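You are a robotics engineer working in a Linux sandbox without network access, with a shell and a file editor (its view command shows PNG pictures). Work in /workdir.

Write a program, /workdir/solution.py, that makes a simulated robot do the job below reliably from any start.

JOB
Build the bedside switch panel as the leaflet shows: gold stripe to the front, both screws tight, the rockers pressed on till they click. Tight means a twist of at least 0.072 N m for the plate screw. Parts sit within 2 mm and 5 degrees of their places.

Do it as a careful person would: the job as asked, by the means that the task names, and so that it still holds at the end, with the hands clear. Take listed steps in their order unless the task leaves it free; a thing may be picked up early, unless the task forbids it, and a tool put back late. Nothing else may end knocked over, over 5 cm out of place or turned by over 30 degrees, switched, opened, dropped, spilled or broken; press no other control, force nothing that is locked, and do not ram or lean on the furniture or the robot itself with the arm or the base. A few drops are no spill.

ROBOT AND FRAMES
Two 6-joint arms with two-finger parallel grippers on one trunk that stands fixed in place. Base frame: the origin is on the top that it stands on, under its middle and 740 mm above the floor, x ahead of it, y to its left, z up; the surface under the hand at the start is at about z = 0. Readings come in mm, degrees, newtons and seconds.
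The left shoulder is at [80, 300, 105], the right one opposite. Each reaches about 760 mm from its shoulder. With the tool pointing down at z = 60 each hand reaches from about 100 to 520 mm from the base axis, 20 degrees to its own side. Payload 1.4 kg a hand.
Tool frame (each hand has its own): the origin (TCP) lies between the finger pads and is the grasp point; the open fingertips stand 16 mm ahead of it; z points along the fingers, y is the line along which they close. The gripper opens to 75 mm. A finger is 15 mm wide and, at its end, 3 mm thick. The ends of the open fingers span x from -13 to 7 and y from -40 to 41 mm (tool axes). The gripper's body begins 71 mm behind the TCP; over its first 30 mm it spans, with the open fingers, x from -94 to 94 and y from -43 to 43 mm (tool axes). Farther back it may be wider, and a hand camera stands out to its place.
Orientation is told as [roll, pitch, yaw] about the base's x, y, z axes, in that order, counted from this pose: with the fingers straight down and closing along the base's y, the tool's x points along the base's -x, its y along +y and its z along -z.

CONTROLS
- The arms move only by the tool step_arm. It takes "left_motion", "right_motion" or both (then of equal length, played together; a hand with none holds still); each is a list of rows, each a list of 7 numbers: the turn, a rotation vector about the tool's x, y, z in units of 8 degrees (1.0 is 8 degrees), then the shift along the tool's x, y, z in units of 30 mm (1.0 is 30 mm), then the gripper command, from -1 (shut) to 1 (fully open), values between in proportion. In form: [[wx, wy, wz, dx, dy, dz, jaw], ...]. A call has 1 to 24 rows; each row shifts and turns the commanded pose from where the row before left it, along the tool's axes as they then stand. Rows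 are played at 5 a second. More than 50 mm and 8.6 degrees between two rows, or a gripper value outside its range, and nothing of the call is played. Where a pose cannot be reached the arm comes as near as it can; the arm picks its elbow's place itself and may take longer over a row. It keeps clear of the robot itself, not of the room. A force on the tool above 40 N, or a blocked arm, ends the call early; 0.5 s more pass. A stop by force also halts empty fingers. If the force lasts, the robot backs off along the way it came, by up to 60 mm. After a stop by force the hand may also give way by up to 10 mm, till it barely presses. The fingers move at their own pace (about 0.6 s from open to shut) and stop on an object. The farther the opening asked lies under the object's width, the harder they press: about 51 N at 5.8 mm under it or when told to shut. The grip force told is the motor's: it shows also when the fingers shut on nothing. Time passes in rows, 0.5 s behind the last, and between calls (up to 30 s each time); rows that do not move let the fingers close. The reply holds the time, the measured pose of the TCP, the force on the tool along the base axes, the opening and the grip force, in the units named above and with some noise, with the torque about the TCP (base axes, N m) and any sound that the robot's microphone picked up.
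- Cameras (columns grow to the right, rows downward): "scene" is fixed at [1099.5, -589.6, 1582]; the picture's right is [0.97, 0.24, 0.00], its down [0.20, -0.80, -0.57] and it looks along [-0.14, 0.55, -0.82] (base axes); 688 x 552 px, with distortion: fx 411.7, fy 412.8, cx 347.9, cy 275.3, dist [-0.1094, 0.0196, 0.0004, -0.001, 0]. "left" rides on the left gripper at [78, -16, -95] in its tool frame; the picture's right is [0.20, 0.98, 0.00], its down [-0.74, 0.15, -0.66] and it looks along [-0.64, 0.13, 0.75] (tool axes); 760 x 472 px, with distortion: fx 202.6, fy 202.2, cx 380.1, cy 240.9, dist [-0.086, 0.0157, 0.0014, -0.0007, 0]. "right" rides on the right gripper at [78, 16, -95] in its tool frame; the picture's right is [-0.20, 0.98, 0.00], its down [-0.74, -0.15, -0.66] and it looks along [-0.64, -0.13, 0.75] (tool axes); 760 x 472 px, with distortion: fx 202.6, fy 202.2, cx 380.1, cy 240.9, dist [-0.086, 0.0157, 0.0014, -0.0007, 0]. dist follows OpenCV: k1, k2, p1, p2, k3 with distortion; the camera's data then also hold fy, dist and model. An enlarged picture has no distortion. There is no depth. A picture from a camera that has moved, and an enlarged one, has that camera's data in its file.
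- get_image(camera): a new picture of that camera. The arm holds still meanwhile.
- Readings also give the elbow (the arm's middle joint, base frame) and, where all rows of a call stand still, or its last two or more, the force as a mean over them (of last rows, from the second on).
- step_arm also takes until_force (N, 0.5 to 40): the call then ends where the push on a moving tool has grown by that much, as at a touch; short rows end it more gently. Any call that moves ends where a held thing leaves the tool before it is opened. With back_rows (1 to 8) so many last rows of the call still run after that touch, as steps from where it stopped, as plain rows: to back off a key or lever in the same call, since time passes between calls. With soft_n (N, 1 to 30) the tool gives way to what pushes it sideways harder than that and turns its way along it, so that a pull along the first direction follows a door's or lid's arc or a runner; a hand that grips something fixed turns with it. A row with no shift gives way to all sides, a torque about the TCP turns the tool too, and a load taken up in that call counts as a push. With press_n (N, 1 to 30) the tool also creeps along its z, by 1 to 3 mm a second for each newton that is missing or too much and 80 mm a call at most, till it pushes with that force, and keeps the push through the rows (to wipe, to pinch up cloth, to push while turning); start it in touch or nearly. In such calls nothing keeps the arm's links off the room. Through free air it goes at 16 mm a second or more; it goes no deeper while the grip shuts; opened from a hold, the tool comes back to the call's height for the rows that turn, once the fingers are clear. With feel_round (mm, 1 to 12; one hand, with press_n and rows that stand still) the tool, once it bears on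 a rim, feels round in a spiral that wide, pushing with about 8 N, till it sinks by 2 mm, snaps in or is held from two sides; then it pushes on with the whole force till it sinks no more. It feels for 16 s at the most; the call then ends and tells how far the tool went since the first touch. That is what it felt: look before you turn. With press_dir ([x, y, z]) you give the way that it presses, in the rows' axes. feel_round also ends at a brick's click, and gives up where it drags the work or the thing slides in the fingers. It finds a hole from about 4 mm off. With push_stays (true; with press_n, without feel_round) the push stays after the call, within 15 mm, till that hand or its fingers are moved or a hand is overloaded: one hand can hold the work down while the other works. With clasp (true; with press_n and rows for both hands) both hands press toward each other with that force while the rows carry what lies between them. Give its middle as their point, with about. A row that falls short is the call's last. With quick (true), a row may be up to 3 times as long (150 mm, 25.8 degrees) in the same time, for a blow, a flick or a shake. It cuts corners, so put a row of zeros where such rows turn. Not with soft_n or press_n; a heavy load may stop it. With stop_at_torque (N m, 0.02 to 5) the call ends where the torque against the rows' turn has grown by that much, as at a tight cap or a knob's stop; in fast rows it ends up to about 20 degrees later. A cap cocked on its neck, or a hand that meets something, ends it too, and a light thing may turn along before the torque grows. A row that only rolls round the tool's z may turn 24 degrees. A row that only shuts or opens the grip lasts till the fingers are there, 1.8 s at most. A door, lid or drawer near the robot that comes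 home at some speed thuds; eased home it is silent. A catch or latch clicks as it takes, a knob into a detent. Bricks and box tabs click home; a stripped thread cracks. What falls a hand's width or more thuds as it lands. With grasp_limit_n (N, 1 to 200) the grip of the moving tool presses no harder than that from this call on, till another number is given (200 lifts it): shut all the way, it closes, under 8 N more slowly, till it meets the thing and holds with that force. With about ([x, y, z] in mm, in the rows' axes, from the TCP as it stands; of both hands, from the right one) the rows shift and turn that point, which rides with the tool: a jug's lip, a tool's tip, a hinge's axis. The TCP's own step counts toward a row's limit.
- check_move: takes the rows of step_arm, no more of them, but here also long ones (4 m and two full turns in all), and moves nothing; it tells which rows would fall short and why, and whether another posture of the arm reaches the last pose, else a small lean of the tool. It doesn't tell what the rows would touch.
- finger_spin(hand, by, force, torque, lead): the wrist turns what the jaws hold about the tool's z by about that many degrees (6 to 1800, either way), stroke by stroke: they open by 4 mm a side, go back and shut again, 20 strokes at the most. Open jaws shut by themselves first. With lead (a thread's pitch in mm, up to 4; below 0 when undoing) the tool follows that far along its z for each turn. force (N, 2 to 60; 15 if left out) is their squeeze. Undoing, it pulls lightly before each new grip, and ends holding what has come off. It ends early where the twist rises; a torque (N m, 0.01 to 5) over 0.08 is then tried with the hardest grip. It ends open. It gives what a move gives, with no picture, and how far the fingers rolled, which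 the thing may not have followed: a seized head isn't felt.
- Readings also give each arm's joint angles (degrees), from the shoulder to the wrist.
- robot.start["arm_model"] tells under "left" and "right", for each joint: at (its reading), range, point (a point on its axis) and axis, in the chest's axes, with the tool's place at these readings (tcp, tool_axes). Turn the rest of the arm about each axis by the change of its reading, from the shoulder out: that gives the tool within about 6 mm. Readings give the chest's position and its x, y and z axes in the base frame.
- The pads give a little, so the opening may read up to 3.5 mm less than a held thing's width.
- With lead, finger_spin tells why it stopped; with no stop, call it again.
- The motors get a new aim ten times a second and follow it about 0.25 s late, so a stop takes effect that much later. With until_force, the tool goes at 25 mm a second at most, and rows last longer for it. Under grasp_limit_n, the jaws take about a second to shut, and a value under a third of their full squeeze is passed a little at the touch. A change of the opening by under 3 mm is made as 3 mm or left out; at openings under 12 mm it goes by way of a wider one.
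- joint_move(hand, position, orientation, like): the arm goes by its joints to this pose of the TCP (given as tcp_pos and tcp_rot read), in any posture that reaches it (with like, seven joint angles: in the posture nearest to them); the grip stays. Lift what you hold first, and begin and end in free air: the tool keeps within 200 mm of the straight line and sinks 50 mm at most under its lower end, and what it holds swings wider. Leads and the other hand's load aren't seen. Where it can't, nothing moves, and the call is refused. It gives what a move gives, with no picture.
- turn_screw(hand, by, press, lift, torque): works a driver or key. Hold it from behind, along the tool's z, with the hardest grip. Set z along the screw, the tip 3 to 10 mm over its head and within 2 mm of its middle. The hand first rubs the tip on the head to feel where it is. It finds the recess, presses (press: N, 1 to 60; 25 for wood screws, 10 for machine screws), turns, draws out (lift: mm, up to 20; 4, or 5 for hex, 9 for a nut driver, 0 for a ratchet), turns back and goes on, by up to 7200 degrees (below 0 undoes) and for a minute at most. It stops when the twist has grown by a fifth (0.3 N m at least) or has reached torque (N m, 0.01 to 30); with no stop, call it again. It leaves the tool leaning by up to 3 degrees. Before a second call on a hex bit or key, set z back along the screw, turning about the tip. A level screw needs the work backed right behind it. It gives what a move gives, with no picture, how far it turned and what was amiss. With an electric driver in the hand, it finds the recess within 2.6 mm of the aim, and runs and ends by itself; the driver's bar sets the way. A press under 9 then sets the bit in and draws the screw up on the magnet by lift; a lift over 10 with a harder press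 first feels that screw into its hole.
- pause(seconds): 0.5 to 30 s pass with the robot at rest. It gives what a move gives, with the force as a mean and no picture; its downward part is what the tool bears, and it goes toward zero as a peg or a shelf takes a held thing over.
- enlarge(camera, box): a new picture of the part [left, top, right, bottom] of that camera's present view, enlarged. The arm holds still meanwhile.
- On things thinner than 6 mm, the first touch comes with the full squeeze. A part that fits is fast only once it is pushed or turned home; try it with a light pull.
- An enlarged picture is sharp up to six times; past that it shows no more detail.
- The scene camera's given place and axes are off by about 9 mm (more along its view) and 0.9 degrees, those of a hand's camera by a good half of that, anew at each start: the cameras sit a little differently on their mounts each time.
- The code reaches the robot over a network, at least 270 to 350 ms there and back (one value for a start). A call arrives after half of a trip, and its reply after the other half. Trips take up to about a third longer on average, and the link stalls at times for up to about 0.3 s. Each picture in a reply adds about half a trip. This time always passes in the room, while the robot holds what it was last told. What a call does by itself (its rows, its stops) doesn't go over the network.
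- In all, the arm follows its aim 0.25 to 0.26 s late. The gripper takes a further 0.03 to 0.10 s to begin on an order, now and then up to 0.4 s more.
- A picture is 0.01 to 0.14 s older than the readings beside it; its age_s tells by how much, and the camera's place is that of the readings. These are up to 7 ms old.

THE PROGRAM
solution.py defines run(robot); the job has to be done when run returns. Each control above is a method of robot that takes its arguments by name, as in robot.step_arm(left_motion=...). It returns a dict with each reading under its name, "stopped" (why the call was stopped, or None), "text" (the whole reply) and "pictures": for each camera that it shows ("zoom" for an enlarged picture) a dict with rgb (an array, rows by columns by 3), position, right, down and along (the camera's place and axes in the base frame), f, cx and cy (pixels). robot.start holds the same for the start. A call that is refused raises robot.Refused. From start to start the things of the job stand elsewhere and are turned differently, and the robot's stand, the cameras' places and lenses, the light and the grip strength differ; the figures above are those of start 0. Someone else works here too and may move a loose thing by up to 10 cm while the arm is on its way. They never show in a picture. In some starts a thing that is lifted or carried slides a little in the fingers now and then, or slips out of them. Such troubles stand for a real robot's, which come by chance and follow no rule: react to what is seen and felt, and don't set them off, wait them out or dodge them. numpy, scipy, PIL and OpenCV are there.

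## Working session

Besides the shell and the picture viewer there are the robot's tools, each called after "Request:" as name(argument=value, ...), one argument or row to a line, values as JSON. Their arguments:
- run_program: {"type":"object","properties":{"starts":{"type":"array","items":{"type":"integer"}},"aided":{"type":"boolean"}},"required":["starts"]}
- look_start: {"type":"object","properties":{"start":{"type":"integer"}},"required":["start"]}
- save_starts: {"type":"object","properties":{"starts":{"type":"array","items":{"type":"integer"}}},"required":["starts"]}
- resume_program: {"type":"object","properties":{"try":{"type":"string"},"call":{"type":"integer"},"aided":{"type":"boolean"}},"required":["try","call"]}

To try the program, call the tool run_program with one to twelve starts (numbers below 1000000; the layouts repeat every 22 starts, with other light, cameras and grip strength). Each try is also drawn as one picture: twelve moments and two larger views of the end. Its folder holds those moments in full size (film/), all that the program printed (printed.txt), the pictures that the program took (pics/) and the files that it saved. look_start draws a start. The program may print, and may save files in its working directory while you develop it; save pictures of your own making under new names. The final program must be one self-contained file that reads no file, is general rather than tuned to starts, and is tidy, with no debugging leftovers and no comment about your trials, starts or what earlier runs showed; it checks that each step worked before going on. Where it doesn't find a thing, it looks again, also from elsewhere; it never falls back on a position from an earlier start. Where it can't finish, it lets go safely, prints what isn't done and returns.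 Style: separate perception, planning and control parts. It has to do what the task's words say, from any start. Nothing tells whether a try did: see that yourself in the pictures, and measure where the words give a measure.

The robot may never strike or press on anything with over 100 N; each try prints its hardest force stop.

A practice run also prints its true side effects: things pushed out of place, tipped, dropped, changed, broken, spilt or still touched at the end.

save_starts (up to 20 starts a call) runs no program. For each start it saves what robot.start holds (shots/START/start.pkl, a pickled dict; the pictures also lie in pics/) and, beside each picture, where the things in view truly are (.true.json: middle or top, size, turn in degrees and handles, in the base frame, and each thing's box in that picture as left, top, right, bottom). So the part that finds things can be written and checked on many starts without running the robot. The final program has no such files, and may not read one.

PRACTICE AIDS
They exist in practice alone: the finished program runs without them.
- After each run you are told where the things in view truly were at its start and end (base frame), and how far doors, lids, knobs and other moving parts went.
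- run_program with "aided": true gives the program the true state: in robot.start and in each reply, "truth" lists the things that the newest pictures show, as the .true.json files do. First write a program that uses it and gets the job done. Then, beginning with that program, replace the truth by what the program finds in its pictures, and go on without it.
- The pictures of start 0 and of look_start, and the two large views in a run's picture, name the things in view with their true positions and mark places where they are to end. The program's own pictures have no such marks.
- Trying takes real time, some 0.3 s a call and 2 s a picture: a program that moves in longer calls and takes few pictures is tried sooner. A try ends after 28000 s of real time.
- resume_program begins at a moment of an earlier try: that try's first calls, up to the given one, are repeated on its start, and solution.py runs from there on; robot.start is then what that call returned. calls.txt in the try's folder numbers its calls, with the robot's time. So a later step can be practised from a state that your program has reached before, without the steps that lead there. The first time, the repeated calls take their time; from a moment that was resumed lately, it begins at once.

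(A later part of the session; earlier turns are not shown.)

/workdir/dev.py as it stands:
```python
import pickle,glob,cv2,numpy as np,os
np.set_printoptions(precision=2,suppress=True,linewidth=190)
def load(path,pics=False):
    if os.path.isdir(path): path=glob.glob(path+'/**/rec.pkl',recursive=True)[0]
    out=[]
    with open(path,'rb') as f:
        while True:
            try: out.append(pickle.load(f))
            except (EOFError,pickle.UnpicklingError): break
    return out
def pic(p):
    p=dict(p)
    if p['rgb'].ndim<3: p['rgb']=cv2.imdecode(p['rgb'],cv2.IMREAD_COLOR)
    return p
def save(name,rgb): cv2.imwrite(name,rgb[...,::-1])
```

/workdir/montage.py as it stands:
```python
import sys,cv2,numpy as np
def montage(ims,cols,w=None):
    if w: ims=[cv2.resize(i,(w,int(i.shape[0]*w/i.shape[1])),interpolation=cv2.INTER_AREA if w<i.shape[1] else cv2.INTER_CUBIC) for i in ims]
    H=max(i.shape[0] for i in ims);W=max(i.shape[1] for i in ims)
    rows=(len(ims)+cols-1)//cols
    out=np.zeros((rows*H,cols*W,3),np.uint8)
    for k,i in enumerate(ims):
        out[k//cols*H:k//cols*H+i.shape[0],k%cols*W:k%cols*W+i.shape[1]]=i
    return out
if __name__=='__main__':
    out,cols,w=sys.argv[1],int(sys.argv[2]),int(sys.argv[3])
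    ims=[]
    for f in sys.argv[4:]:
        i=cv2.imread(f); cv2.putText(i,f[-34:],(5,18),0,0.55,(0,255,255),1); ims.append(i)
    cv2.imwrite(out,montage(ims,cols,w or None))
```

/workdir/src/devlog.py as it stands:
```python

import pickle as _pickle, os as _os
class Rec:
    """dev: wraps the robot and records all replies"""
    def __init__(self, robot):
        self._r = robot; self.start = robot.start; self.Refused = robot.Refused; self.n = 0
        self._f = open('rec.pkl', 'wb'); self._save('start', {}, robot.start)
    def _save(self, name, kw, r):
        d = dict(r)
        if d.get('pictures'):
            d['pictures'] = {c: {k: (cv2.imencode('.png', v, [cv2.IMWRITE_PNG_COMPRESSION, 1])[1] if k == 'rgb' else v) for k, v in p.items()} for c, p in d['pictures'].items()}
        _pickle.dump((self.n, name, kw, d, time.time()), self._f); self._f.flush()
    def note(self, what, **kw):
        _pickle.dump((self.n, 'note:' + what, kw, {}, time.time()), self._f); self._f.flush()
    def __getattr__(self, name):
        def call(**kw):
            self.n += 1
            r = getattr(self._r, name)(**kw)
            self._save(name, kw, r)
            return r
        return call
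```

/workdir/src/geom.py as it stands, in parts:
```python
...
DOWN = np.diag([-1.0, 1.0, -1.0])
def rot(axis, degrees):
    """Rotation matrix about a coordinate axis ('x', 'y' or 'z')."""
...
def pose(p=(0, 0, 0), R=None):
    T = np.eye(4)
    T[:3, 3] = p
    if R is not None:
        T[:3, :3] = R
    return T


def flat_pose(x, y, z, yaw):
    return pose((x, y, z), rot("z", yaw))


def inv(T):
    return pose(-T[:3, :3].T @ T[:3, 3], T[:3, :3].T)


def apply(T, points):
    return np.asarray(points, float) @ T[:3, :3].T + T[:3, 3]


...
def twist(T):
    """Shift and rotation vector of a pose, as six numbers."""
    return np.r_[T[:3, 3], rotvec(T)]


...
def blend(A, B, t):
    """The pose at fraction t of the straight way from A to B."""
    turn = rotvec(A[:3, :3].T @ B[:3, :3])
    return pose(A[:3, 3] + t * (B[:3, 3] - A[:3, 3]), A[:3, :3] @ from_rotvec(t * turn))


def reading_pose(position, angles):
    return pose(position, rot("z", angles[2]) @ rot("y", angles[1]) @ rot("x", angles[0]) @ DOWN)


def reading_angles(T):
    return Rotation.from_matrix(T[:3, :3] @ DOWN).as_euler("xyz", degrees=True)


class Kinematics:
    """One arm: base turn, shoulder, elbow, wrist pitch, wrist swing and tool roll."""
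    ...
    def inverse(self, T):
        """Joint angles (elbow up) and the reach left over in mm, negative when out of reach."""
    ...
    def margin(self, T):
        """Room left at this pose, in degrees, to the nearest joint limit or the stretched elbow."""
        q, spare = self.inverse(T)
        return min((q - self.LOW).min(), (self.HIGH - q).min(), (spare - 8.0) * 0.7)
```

View /workdir/tmp/m1.png

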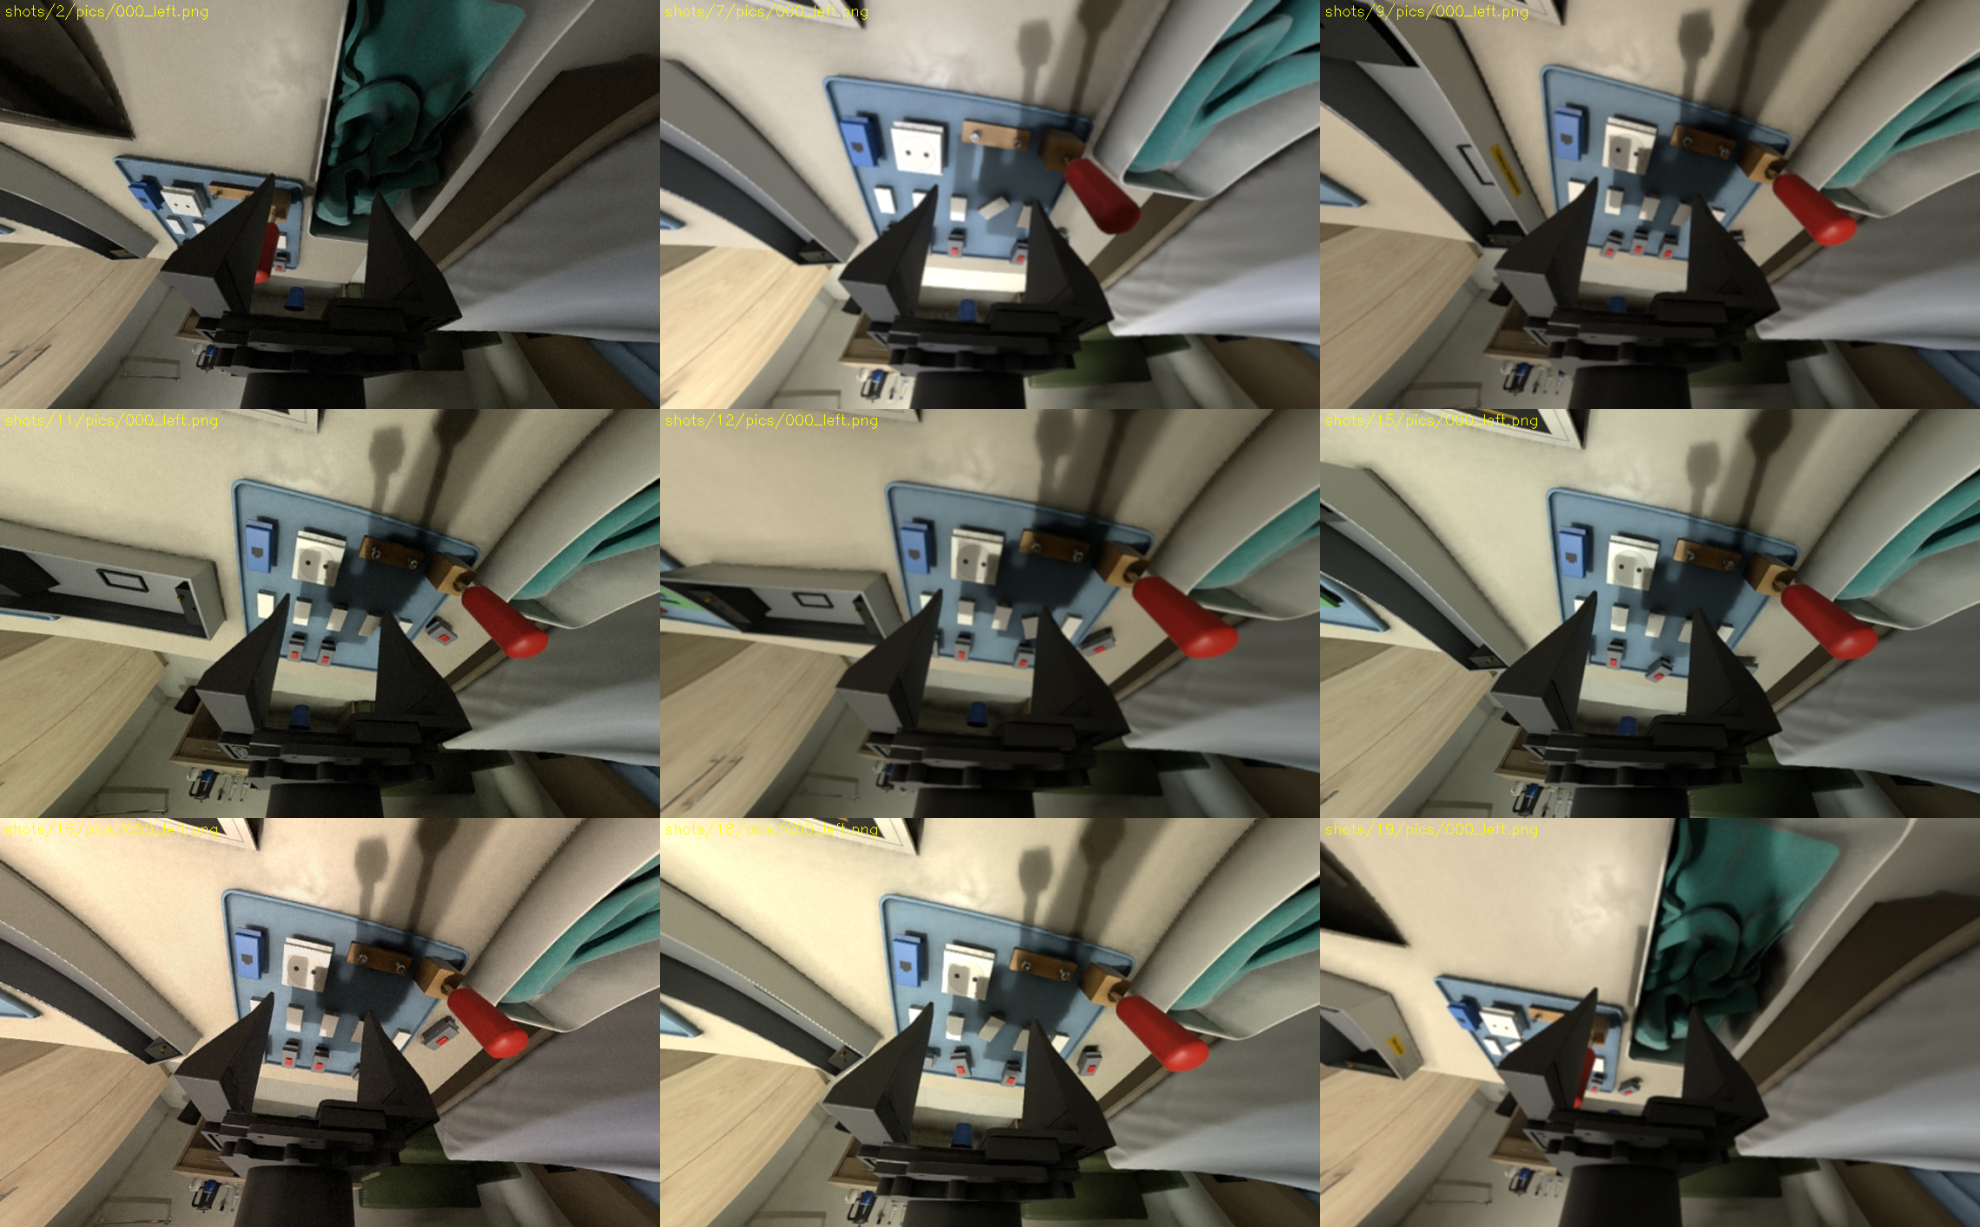

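```bash
cd /workdir; cat > tmp/base0.py <<'E'

def project(p,X):
    R=np.array([p['right'],p['down'],p['along']]); c=(np.asarray(X,float).reshape(-1,3)-p['position'])@R.T
    x,y=c[:,0]/c[:,2],c[:,1]/c[:,2]
    if 'dist' in p:
        k1,k2,p1,p2,k3=p['dist'];r2=x*x+y*y;g=1+k1*r2+k2*r2*r2
        x,y=x*g+2*p1*x*y+p2*(r2+2*x*x),y*g+p1*(r2+2*y*y)+2*p2*x*y
    return np.c_[p['f']*x+p['cx'],p.get('fy',p['f'])*y+p['cy']]
def tool(p,yaw=0,lean=0,swing=0):
    return pose(p,rot('z',yaw)@rot('y',-lean)@rot('x',swing)@DOWN)
class A0:
    def __init__(s,robot,side):
        s.r=robot;s.side=side;s.k=Kinematics(side);s.last=robot.start;s.jaw=1
        s.cmd=s.read()
        s.cam0=robot.start['pictures'][side]
        p=s.cam0
        s.mount=inv(s.read())@pose(p['position'],np.array([p['right'],p['down'],p['along']]).T)
    def read(s): return reading_pose(s.last[s.side+'_tcp_pos'],s.last[s.side+'_tcp_rot'])
    def sync(s,T):
        s.last=s.r.joint_move(hand=s.side,position=T[:3,3].tolist(),orientation=reading_angles(T).tolist());s.cmd=T
    def rows(s,poses,jaw=None,**kw):
        if jaw is not None: s.jaw=jaw
        rows=[]
        for T in poses:
            v=twist(inv(s.cmd)@T);s.cmd=T
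            rows.append([*(v[3:]/8),*(v[:3]/30),s.jaw])
        for i in range(0,len(rows),24):
            s.last=s.r.step_arm(**{s.side+'_motion':[[float(x) for x in r] for r in rows[i:i+24]]},**kw)
            if s.last['stopped']: print('stopped',s.last['stopped']);break
        return s.last
    def line(s,T,step=25,turn=6,**kw):
        v=twist(inv(s.cmd)@T);n=int(max(np.linalg.norm(v[:3])/step,np.linalg.norm(v[3:])/turn))+1
        return s.rows([blend(s.cmd,T,(i+1)/n) for i in range(n)]+[T],**kw)
    def wide(s):
        return s.r.get_image(camera=s.side)['pictures'][s.side]
    def zoom(s,X,pad=4,cam=None):
        if cam is None:
            C=s.read()@s.mount;p=dict(s.cam0,position=C[:3,3],right=C[:3,0],down=C[:3,1],along=C[:3,2])
        else: p=s.r.start['pictures'][cam]
        uv=project(p,X);h,w=p['rgb'].shape[:2]
        lo=np.clip(uv.min(0)-pad,0,[w-20,h-20]);hi=np.clip(uv.max(0)+pad,lo+20,[w,h])
        return s.r.enlarge(camera=cam or s.side,box=[int(v) for v in (*lo,*hi)])['pictures']['zoom']
def corners(c,size,yaw=0):
    return apply(flat_pose(*c,yaw),np.array([[i,j,k] for i in(-.5,.5) for j in(-.5,.5) for k in(-.5,.5)])*size)
E
cat > tmp/e2.py <<'E'

def run(robot):
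    robot=Rec(robot)
    L,R=A0(robot,'left'),A0(robot,'right')
    L.sync(L.cmd);R.sync(R.cmd)
    th={t['name']:t for t in robot.start['truth']}
    def z(a,name,part=None):
        t=th[name];T=flat_pose(*t['centre'],t['yaw']);s=np.array(t['size'])
        if part is None: return a.zoom(corners(t['centre'],s+8,t['yaw']))
        return a.zoom(corners(apply(T,[part*s[0]/3,0,0]),[s[0]/3+10,s[1]+8,s[2]+4],t['yaw']))
    for T in [tool((455,-310,110)),tool((520,-310,130),0,20),tool((520,-310,70),0,15),tool((490,-280,120),70,0),tool((490,-340,120),-70,0)]:
        print(R.k.margin(T));R.line(T);R.wide()
        for n in ('cover plate','grid frame'):
            if n=='cover plate' and T[2,3]==70: continue
            z(R,n);z(R,n,-1);z(R,n,1)
        z(R,'terminal block')
    for T in [tool((450,-100,130),50,15),tool((470,-20,130),45,25),tool((480,-30,120),85,20)]:
        print(R.k.margin(T));R.line(T);R.wide()
        z(R,'wall box');z(R,'wall box',-1);z(R,'wall box',0);z(R,'wall box',1)
    R.line(tool((400,-300,120)))
    for T in [tool((420,240,110)),tool((420,240,70)),tool((400,330,90),30),tool((480,270,70),0,10),tool((560,270,70),0,25),tool((520,280,90),-60,15)]:
        print(L.k.margin(T));L.line(T);L.wide()
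        x=T[0,3]
        if x<450:
            L.zoom(corners((400,207,17),[65,35,30]));L.zoom(corners((400,270,17),[65,55,30]))
            L.zoom(corners((375,355,17),[30,70,30]));L.zoom(corners((380,430,70),[40,40,150]))
        L.zoom(corners((487,263,10),[55,35,12]))
        if x>450: L.zoom(corners((563,263,19),[65,35,30]))
    for T in [tool((470,130,130),-40,15),tool((500,60,130),-50,25),tool((480,60,120),-90,20)]:
        print(L.k.margin(T));L.line(T);L.wide()
        z(L,'wall box');z(L,'wall box',-1);z(L,'wall box',0);z(L,'wall box',1)
    L.zoom(corners((380,430,70),[40,40,150]),cam='scene')
    L.zoom(corners((375,355,17),[30,70,30]),cam='scene')
    L.zoom(corners((470,130,200),[150,150,250]),cam='scene')
E
cat src/geom.py src/devlog.py tmp/base0.py tmp/e2.py > solution.py
python3 - <<'E'
exec(open('solution.py').read())
L,R=Kinematics('left'),Kinematics('right')
print([round(R.margin(T),1) for T in [tool((455,-310,110)),tool((520,-310,130),0,20),tool((520,-310,70),0,15),tool((490,-280,120),70,0),tool((490,-340,120),-70,0),tool((450,-100,130),50,15),tool((470,-20,130),45,25),tool((480,-30,120),85,20)]])
print([round(L.margin(T),1) for T in [tool((420,240,110)),tool((420,240,70)),tool((400,330,90),30),tool((480,270,70),0,10),tool((560,270,70),0,25),tool((520,280,90),-60,15),tool((470,130,130),-40,15),tool((500,60,130),-50,25),tool((480,60,120),-90,20)]])
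E
```

```text
[np.float64(1.7), np.float64(20.0), np.float64(25.6), np.float64(-4.0), np.float64(-5.1), np.float64(13.2), np.float64(11.8), np.float64(-10.2)]
[np.float64(7.3), np.float64(16.4), np.float64(15.1), np.float64(23.5), np.float64(30.1), np.float64(11.4), np.float64(12.7), np.float64(6.9), np.float64(-4.0)]
```

```bash
cd /workdir; sed -i 's/tool((490,-280,120),70,0),tool((490,-340,120),-70,0)/tool((490,-280,100),65,10),tool((490,-340,100),-65,10)/; s/tool((480,-30,120),85,20)/tool((470,-50,115),75,25)/; s/tool((480,60,120),-90,20)/tool((470,70,115),-80,25)/; s/print(R.k.margin(T));//; s/print(L.k.margin(T));//' tmp/e2.py; cat src/geom.py src/devlog.py tmp/base0.py tmp/e2.py > solution.py
```

```text
(no output)
```

Request:
run_program(
  starts=[1],
  aided=true,
)

```text
start 1: the program ran to its end; ended at 101 s after 117 calls; force stops 0; side effects: none; picture: runs/006_start1/film.png
truly, at the start (base frame, mm): wall box middle [504.0, 17.0, 24.0], turned 52.0 degrees; grid frame middle [515.0, -316.0, 17.0], turned 90.0 degrees; switch module middle [563.0, 211.0, 19.0], turned 90.0 degrees; switch module middle [563.0, 263.0, 19.0], turned 90.0 degrees; cover plate middle [403.0, -316.0, 18.0], turned 90.0 degrees; switch module middle [563.0, 315.0, 19.0], turned 90.0 degrees; switch module middle [581.0, 418.0, 19.0], turned -30.0 degrees; switch module middle [469.0, 481.0, 15.0], turned -89.0 degrees; terminal block middle [580.0, -316.0, 14.0], turned 90.0 degrees; telephone jack module middle [400.0, 207.0, 17.0], turned 90.0 degrees; socket module middle [400.0, 270.0, 17.0], turned 90.0 degrees; switch rocker middle [487.0, 211.0, 10.0], turned 90.0 degrees; switch rocker middle [487.0, 419.0, 10.0], turned 90.0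 degrees; switch rocker middle [487.0, 263.0, 10.0], turned 90.0 degrees; switch rocker middle [471.0, 308.0, 10.0], turned 59.0 degrees; switch rocker middle [487.0, 367.0, 10.0], turned 90.0 degrees
truly, at the end (base frame, mm): wall box middle [504.0, 17.0, 24.0], turned 52.0 degrees; grid frame middle [515.0, -316.0, 17.0], turned 90.0 degrees; switch module middle [563.0, 211.0, 19.0], turned 90.0 degrees; switch module middle [563.0, 263.0, 19.0], turned 90.0 degrees; cover plate middle [403.0, -316.0, 18.0], turned 90.0 degrees; switch module middle [563.0, 315.0, 19.0], turned 90.0 degrees; switch module middle [581.0, 418.0, 19.0], turned -30.0 degrees; switch module middle [469.0, 481.0, 15.0], turned -89.0 degrees; terminal block middle [580.0, -316.0, 14.0], turned 90.0 degrees; telephone jack module middle [400.0, 207.0, 17.0], turned 90.0 degrees; socket module middle [400.0, 270.0, 17.0], turned 90.0 degrees; switch rocker middle [487.0, 211.0, 10.0], turned 90.0 degrees; switch rocker middle [487.0, 419.0, 10.0], turned 90.0 degrees; switch rocker middle [487.0, 263.0, 10.0], turned 90.0 degrees; switch rocker middle [471.0, 308.0, 10.0], turned 59.0 degrees; switch rocker middle [487.0, 367.0, 10.0], turned 90.0 degrees
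```

```bash
cd /workdir; cat > show.py <<'E'
import sys
from dev import *
from montage import montage
def show(run,ns,cols=3,w=None,out='tmp/m1.png'):
    L={x[0]:x for x in load(run) if x[3].get('pictures')}
    ims=[]
    for n in ns:
        if n not in L: continue
        for c,p in L[n][3]['pictures'].items():
            i=pic(p)['rgb'][...,::-1].copy();cv2.putText(i,f'{n} {c}',(5,18),0,0.55,(0,255,255),1);ims.append(i)
    cv2.imwrite(out,montage(ims,cols,w))
if __name__=='__main__':
    show(sys.argv[1],[int(a) for a in sys.argv[4:]],int(sys.argv[2]),int(sys.argv[3]) or None)
E
python3 - <<'E'
from dev import *
L=load('runs/006_start1');print(L[-1][4]-L[0][4])
print(' '.join(f'{x[0]}{x[1][0]}' for x in L))
print([ (x[0],list(x[3]['pictures'])) for x in L if x[1]=='step_arm' and x[3].get('pictures')][:3])
E
python3 show.py runs/006_start1 3 660 4 5 6 7 9 10 11 23 24 25 26 39
```

```text
167.23012614250183
0s 1j 2j 3s 4g 5e 6e 7e 8e 9e 10e 11e 12s 13g 14e 15e 16e 17e 18e 19e 20e 21s 22g 23e 24e 25e 26e 27s 28g 29e 30e 31e 32e 33e 34e 35e 36s 37g 38e 39e 40e 41e 42e 43e 44e 45s 46g 47e 48e 49e 50e 51s 52g 53e 54e 55e 56e 57s 58g 59e 60e 61e 62e 63s 64s 65g 66e 67e 68e 69e 70e 71s 72g 73e 74e 75e 76e 77e 78s 79g 80e 81e 82e 83e 84e 85s 86g 87e 88e 89s 90g 91e 92e 93s 94g 95e 96e 97s 98g 99e 100e 101e 102e 103s 104g 105e 106e 107e 108e 109s 110g 111e 112e 113e 114e 115e 116e 117e
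[]
```

View /workdir/tmp/m1.png

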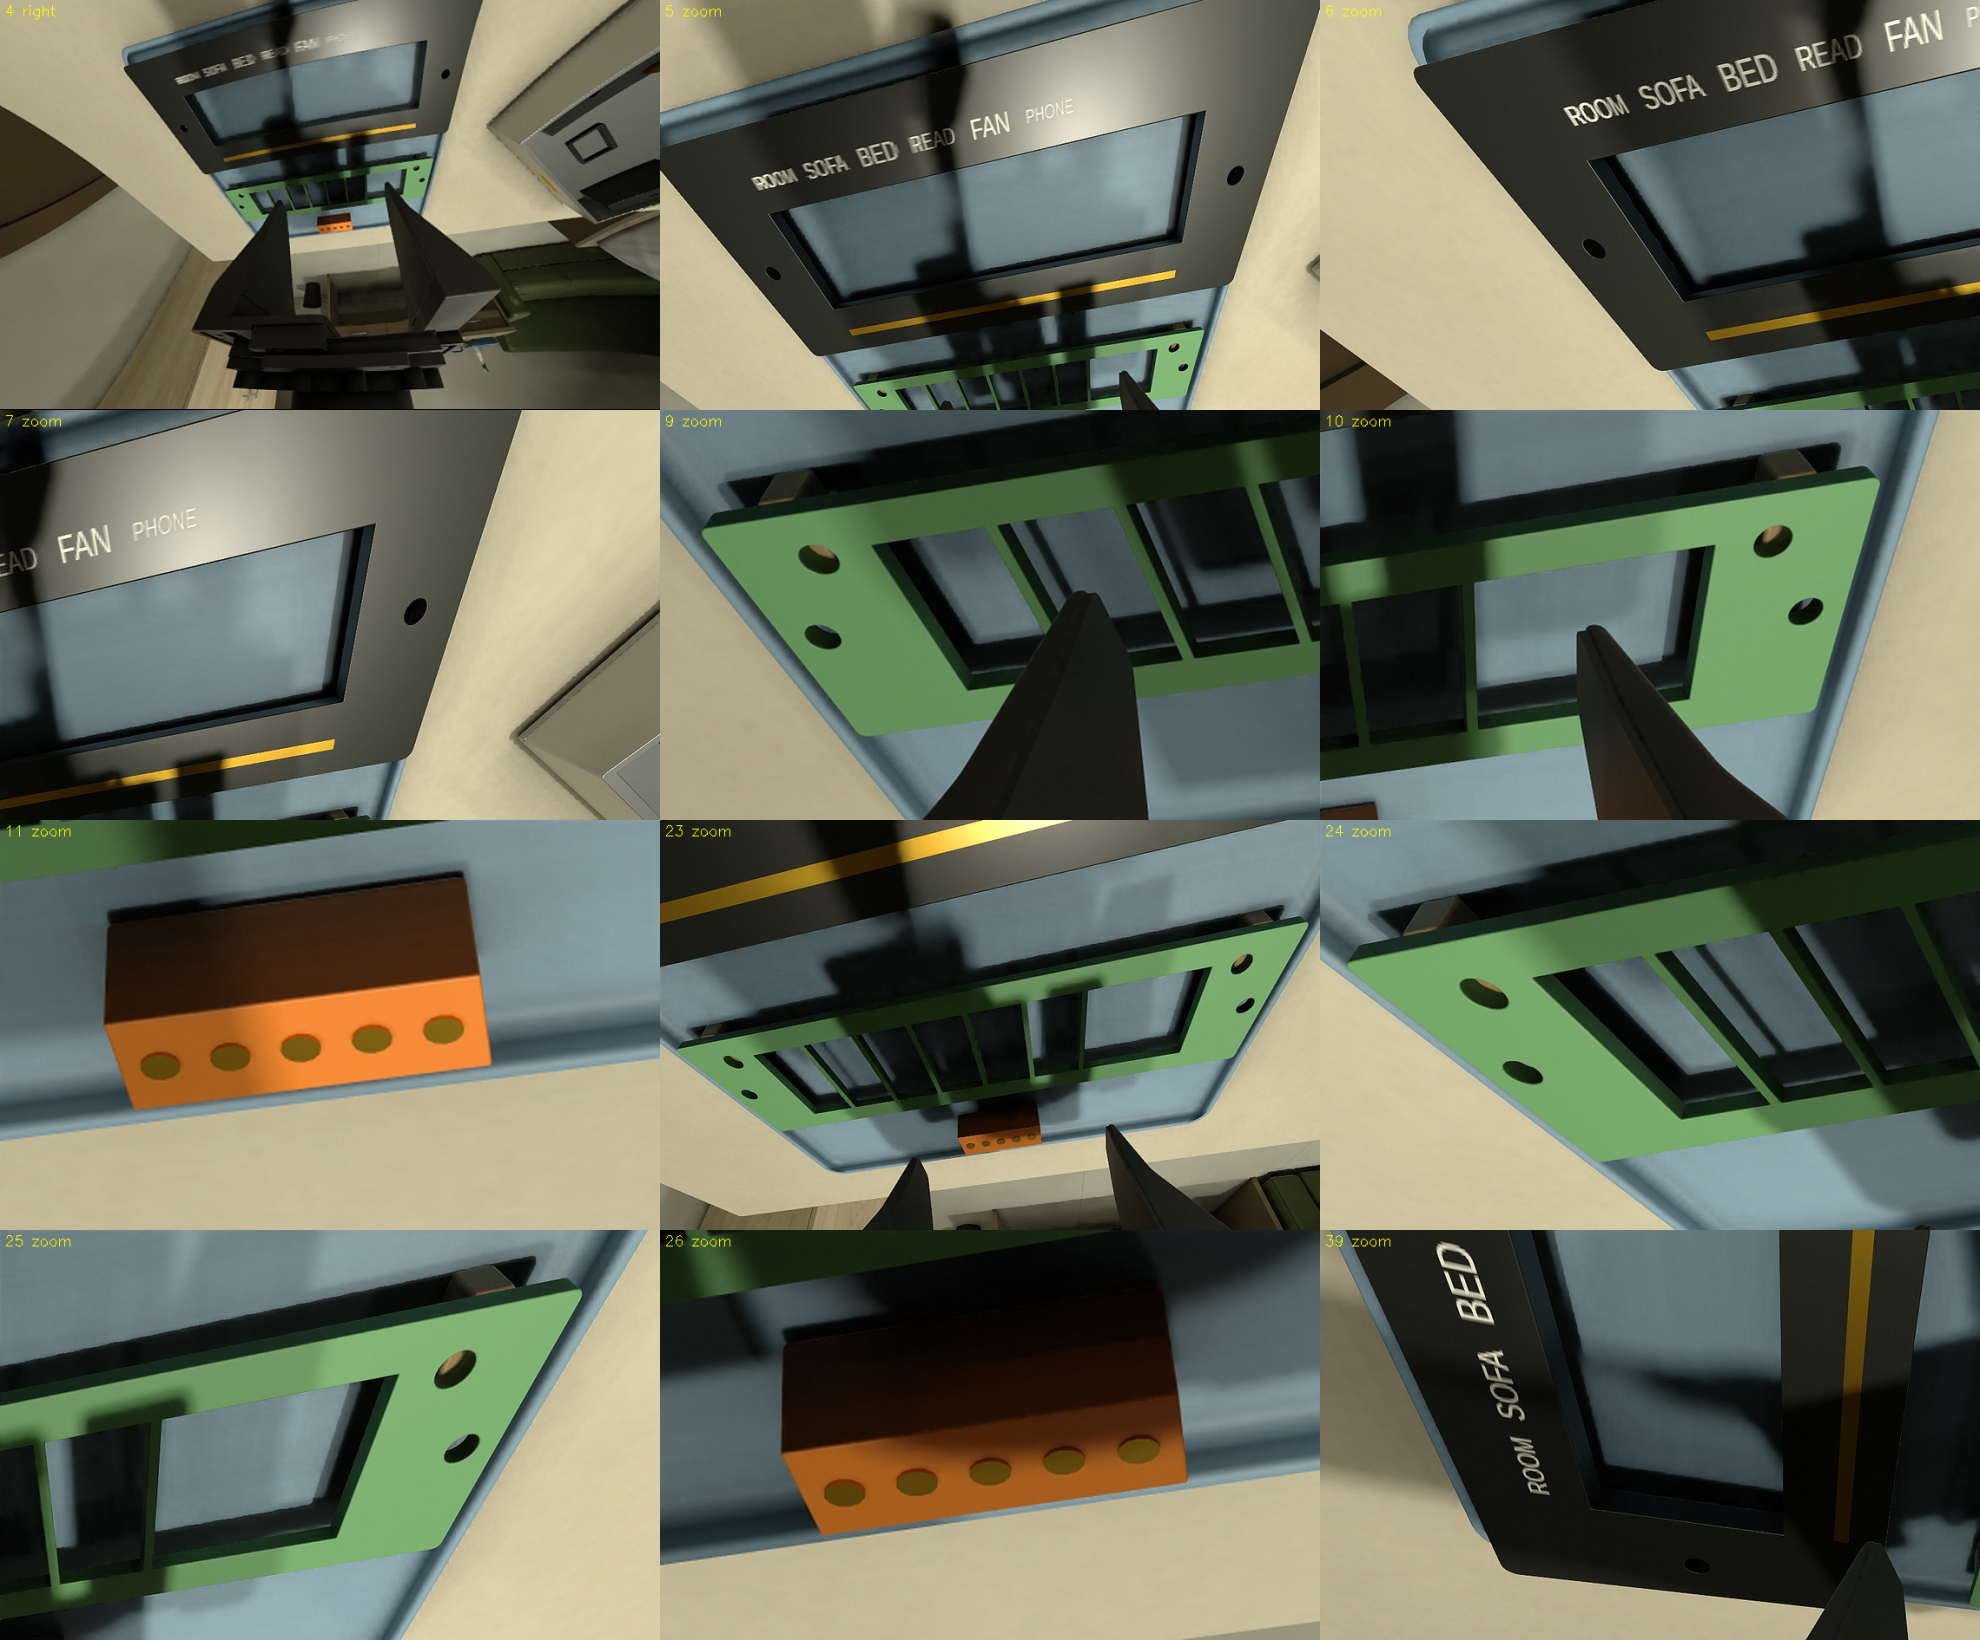

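```bash
cd /workdir; python3 show.py runs/006_start1 3 660 52 54 55 56 60 62 73 74 82 83 84 95
```

```text
(no output)
```

View /workdir/tmp/m1.png

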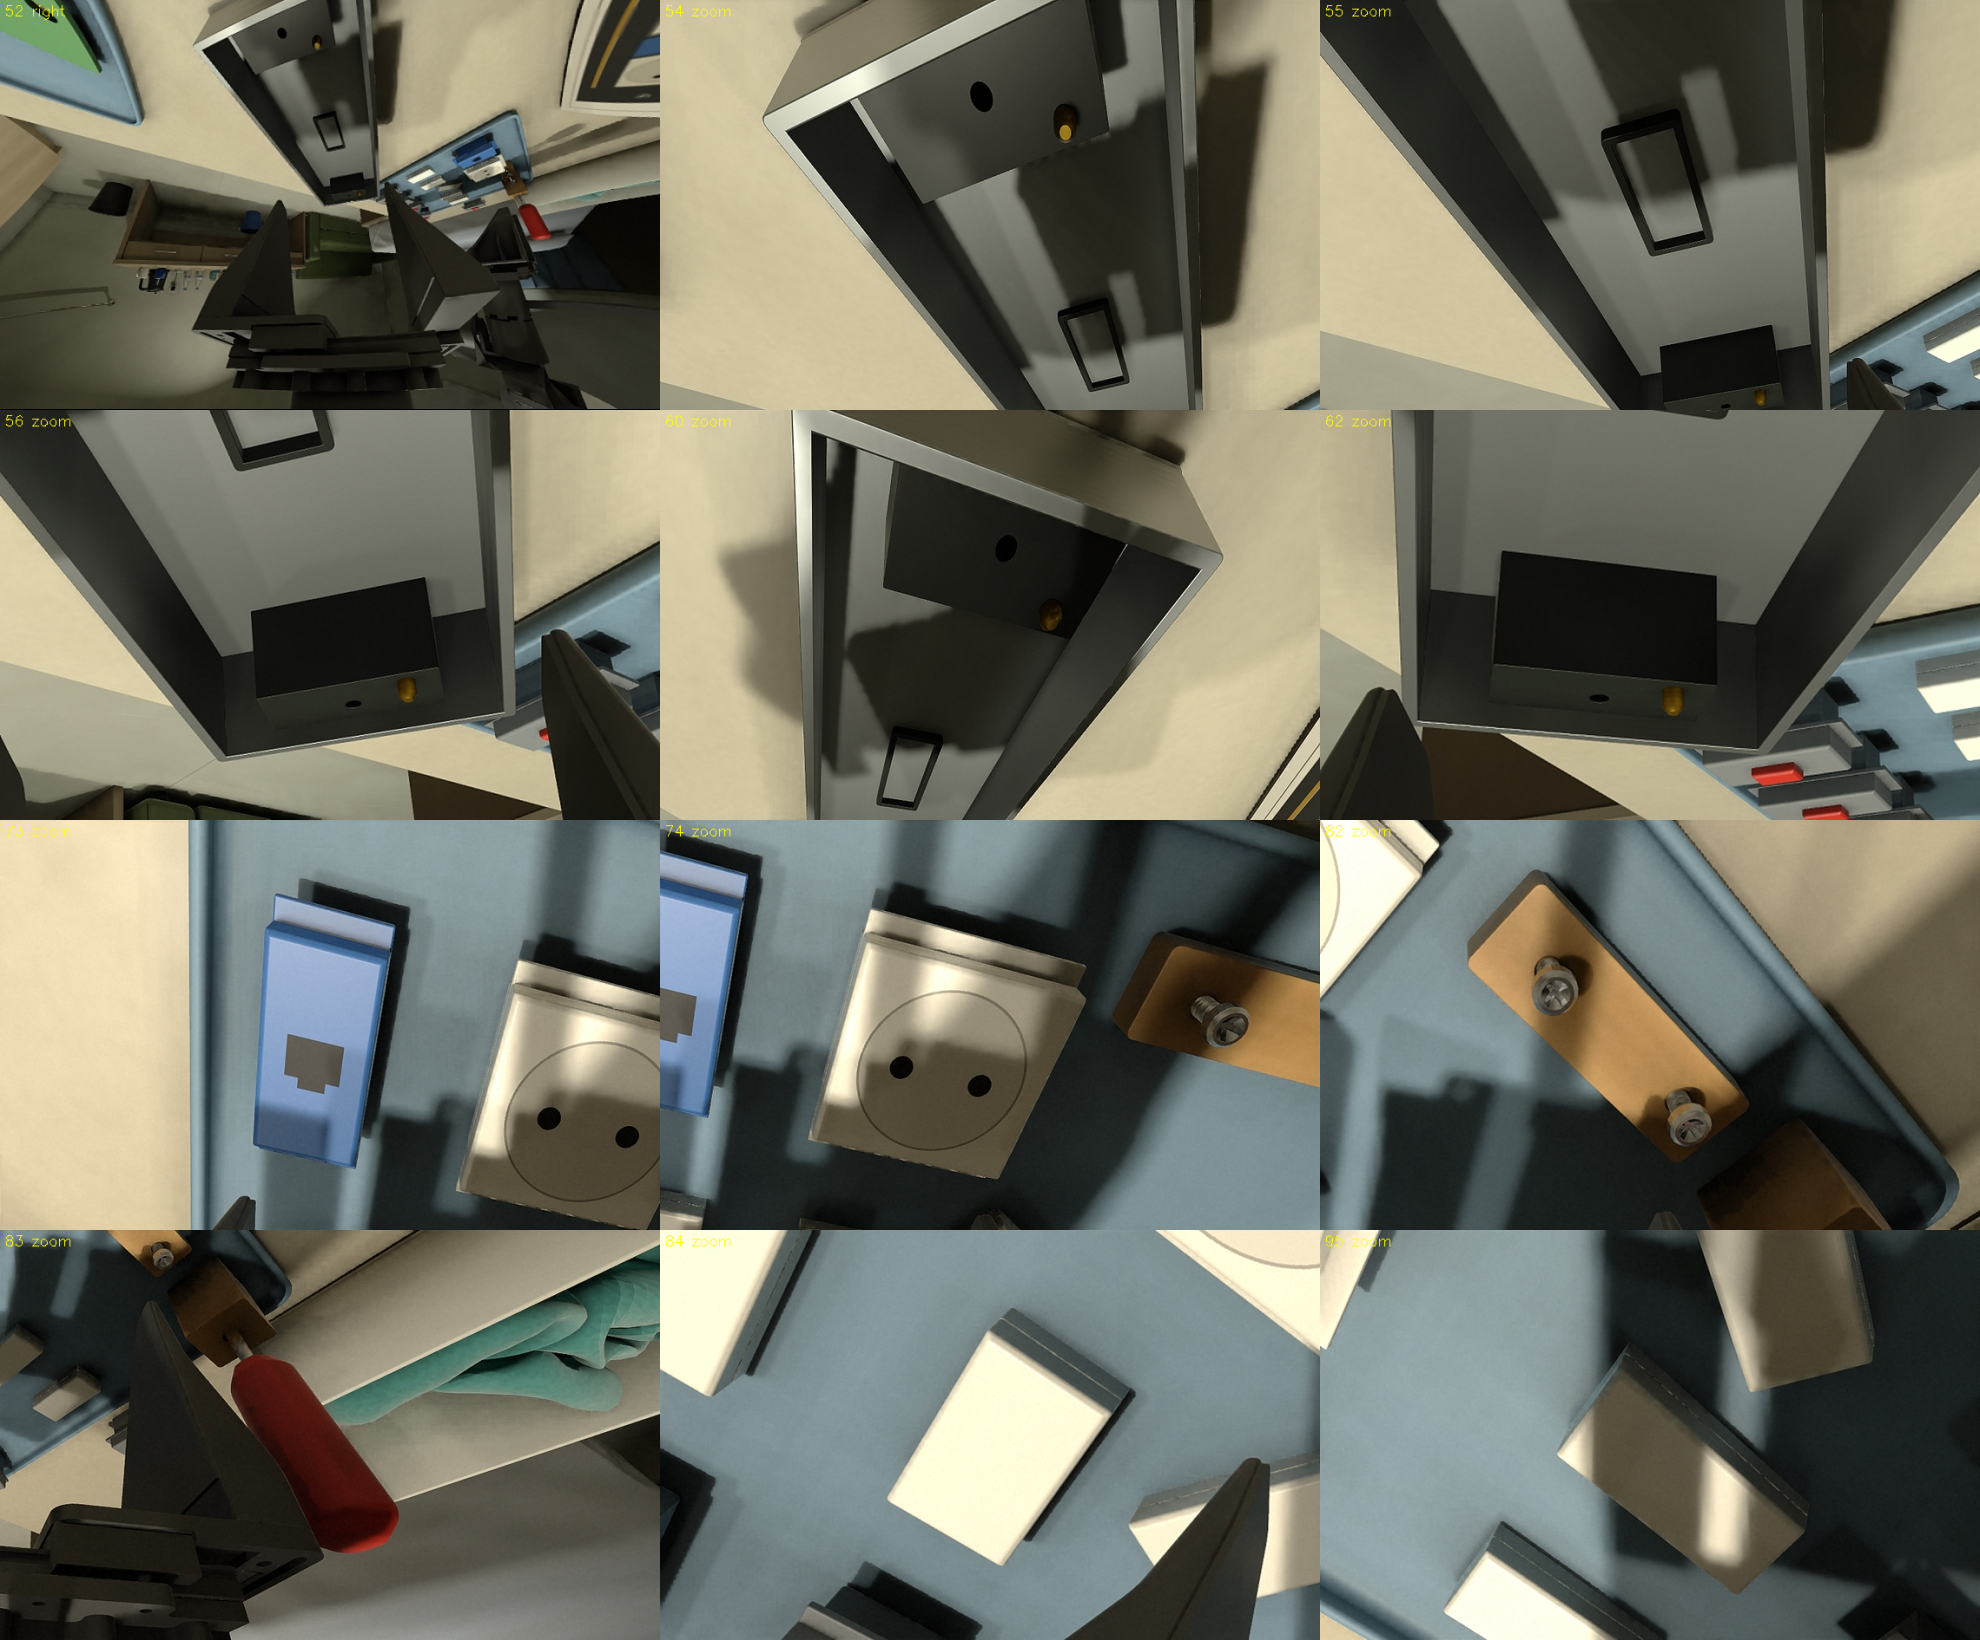

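```bash
cd /workdir; python3 show.py runs/006_start1 3 660 88 92 96 115 116 117
```

```text
(no output)
```

View /workdir/tmp/m1.png

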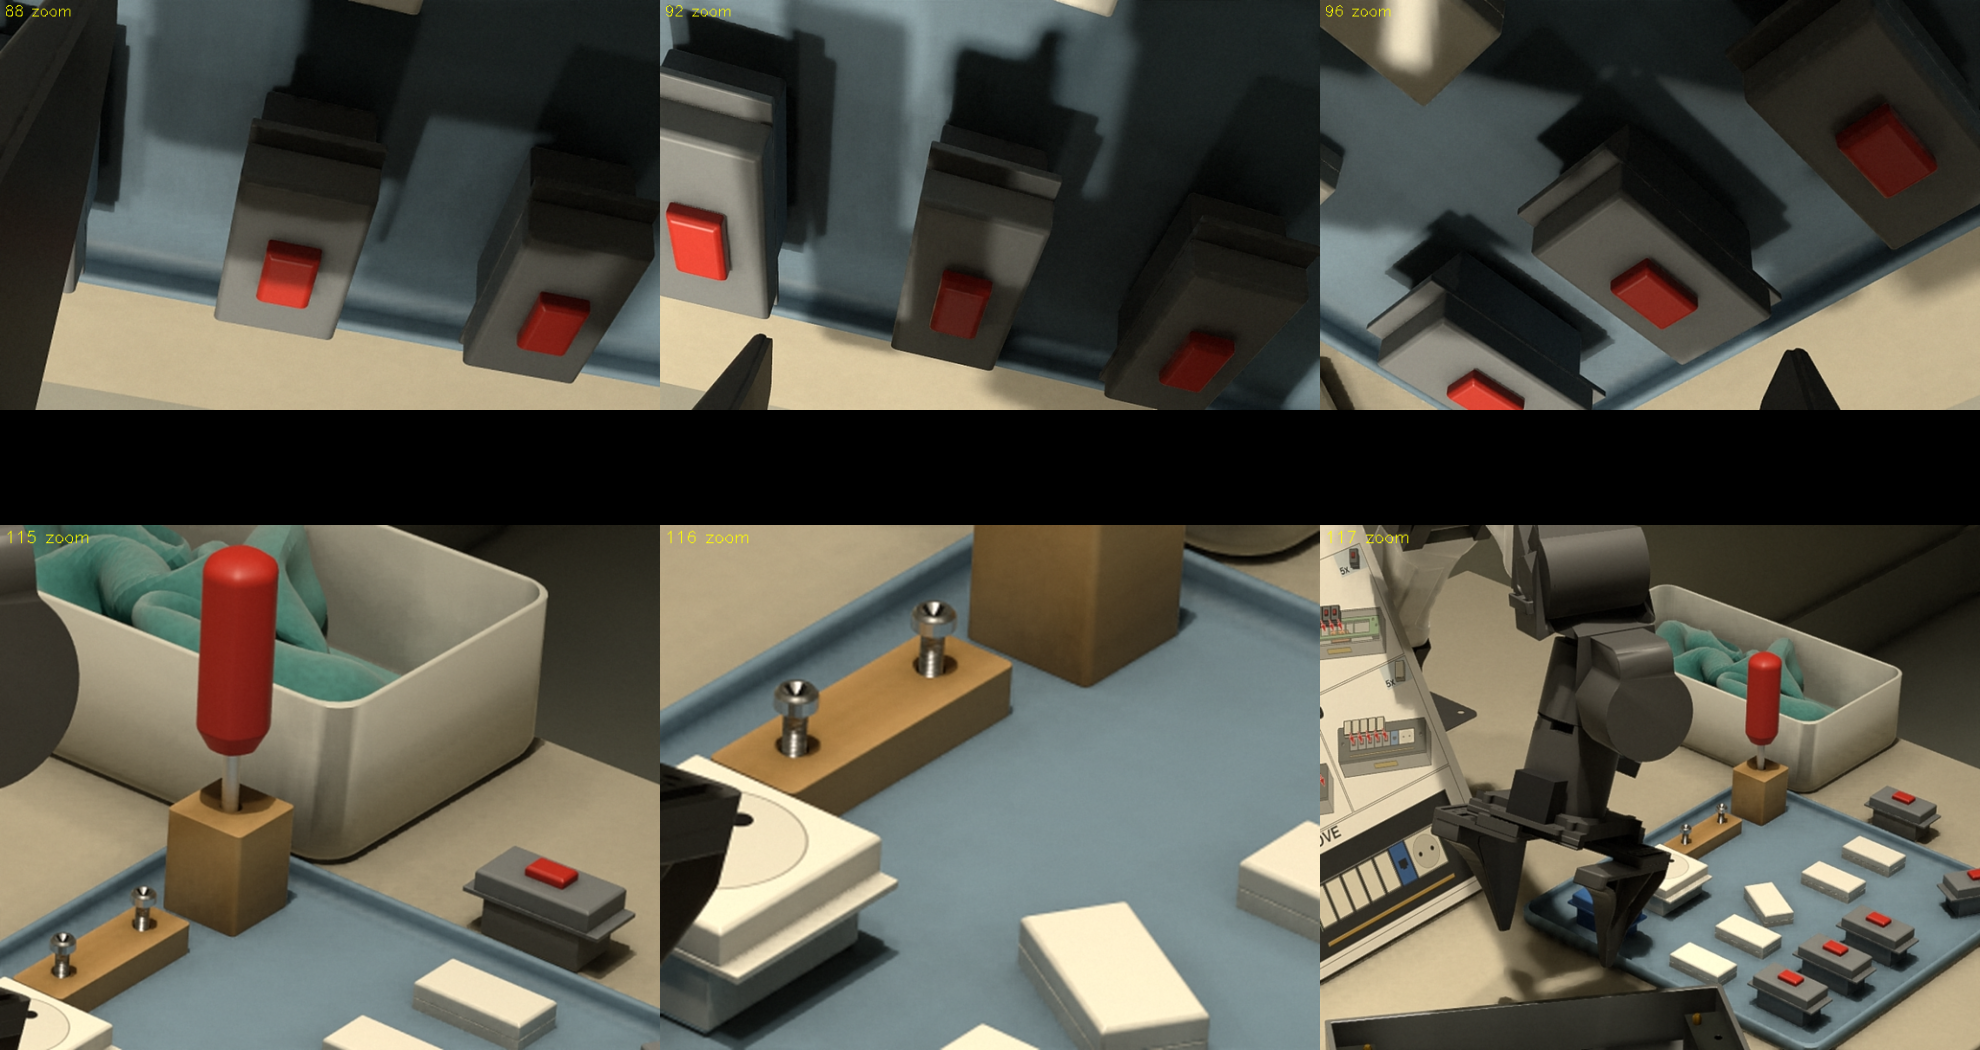

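```bash
cd /workdir; cat > tmp/e3.py <<'E'

def run(robot):
    robot=Rec(robot)
    L=A0(robot,'left')
    L.sync(L.cmd)
    def st(w):
        r=L.last;print(w,r['left_tcp_pos'],r['left_tcp_rot'],r['left_wrist_force'],r['left_torque'],r['left_width'],r['left_grasp_force'],r['stopped'])
    L.line(tool((430,100,100),52))
    L.line(tool((465,48,85),52));st('above')
    L.wide()
    L.line(tool((465,48,40),52),step=8);st('down')
    L.rows([L.cmd]*5,jaw=-1);st('shut')
    L.wide()
    L.line(tool((465,48,70),52),step=4);st('lift')
    L.wide();L.zoom(corners((504,17,24),[269,105,100],52),cam='scene')
    L.line(tool((365,0,70),90),step=6,turn=2);st('moved')
    L.wide();L.zoom(corners((420,0,24),[269,105,100],90),cam='scene')
    L.line(tool((365,0,40),90),step=4);st('set')
    L.rows([L.cmd]*5,jaw=0.5);st('open')
    L.line(tool((365,0,100),90));st('up')
E
cat src/geom.py src/devlog.py tmp/base0.py tmp/e3.py > solution.py
python3 - <<'E'
exec(open('solution.py').read())
L,R=Kinematics('left'),Kinematics('right')
print([(round(L.margin(T),1),L.inverse(T)[0].round()) for T in [tool((430,100,100),52),tool((465,48,85),52),tool((365,0,70),90),tool((365,0,70),70)]])
E
sed -i 's/,90)/,72)/g' tmp/e3.py; cat src/geom.py src/devlog.py tmp/base0.py tmp/e3.py > solution.py
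```

```text
[(np.float64(6.2), array([23., 37., 61., 82., 90., 75.])), (np.float64(-7.4), array([27., 59., 26., 95., 90., 79.])), (np.float64(-12.0), array([ 40.,  29.,  81.,  70.,  90., 130.])), (np.float64(9.1), array([ 39.,  32.,  76.,  72.,  90., 109.]))]
```

Request:
run_program(
  starts=[1],
  aided=true,
)

```text
start 1: the program ran to its end; ended at 27 s after 16 calls; force stops 0; side effects: none; picture: runs/007_start1/film.png
truly, at the start (base frame, mm): wall box middle [504.0, 17.0, 24.0], turned 52.0 degrees; grid frame middle [515.0, -316.0, 17.0], turned 90.0 degrees; switch module middle [563.0, 211.0, 19.0], turned 90.0 degrees; switch module middle [563.0, 263.0, 19.0], turned 90.0 degrees; cover plate middle [403.0, -316.0, 18.0], turned 90.0 degrees; switch module middle [563.0, 315.0, 19.0], turned 90.0 degrees; switch module middle [581.0, 418.0, 19.0], turned -30.0 degrees; switch module middle [469.0, 481.0, 15.0], turned -89.0 degrees; terminal block middle [580.0, -316.0, 14.0], turned 90.0 degrees; telephone jack module middle [400.0, 207.0, 17.0], turned 90.0 degrees; socket module middle [400.0, 270.0, 17.0], turned 90.0 degrees; switch rocker middle [487.0, 211.0, 10.0], turned 90.0 degrees; switch rocker middle [487.0, 419.0, 10.0], turned 90.0 degrees; switch rocker middle [487.0, 263.0, 10.0], turned 90.0 degrees; switch rocker middle [471.0, 308.0, 10.0], turned 59.0 degrees; switch rocker middle [487.0, 367.0, 10.0], turned 90.0 degrees
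truly, at the end (base frame, mm): wall box middle [416.0, 15.0, 24.0], turned 77.0 degrees; grid frame middle [515.0, -316.0, 17.0], turned 90.0 degrees; switch module middle [562.0, 212.0, 19.0], turned 90.0 degrees; switch module middle [562.0, 264.0, 19.0], turned 90.0 degrees; cover plate middle [403.0, -316.0, 18.0], turned 90.0 degrees; switch module middle [562.0, 316.0, 19.0], turned 90.0 degrees; switch module middle [581.0, 419.0, 19.0], turned -30.0 degrees; switch module middle [469.0, 481.0, 15.0], turned -89.0 degrees; terminal block middle [580.0, -316.0, 14.0], turned 90.0 degrees; telephone jack module middle [399.0, 208.0, 17.0], turned 90.0 degrees; socket module middle [399.0, 271.0, 17.0], turned 90.0 degrees; switch rocker middle [486.0, 212.0, 10.0], turned 90.0 degrees; switch rocker middle [487.0, 420.0, 10.0], turned 90.0 degrees; switch rocker middle [486.0, 264.0, 10.0], turned 90.0 degrees; switch rocker middle [470.0, 309.0, 10.0], turned 59.0 degrees; switch rocker middle [486.0, 368.0, 10.0], turned 90.0 degrees
above [454.0, 61.6, 93.7] [-1.4, 0.4, 51.4] [-5.4, 3.1, -2.6] [-0.09, -0.05, 0.01] 75.0 0.0 None
down [453.2, 61.6, 42.8] [0.3, 0.7, 51.6] [2.3, -1.5, 1.5] [-0.01, 0.04, -0.04] 75.0 0.1 None
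shut [465.7, 53.5, 40.7] [-3.2, 0.0, 51.3] [3.8, -1.6, -0.4] [0.07, 0.35, -0.29] 3.9 58.9 None
lift [450.3, 66.5, 49.9] [2.7, -0.3, 53.3] [-4.6, 2.2, -11.3] [0.06, 0.3, 0.11] 3.9 59.2 None
moved [367.0, 27.7, 46.8] [1.5, -3.5, 74.2] [5.8, -0.6, -4.6] [-0.32, 0.17, 0.22] 3.9 59.2 None
set [365.0, 27.4, 40.6] [-0.9, -3.3, 74.7] [2.9, -0.6, 3.2] [0.21, -0.47, 0.42] 3.9 59.1 None
open [356.8, 16.9, 41.3] [-0.3, -0.9, 72.8] [1.9, -1.6, 0.7] [0.05, 0.0, 0.03] 56.6 0.1 None
up [356.6, 17.9, 86.9] [0.8, -1.3, 72.7] [-0.2, -0.8, -2.3] [0.01, -0.06, 0.02] 56.6 0.1 None
```

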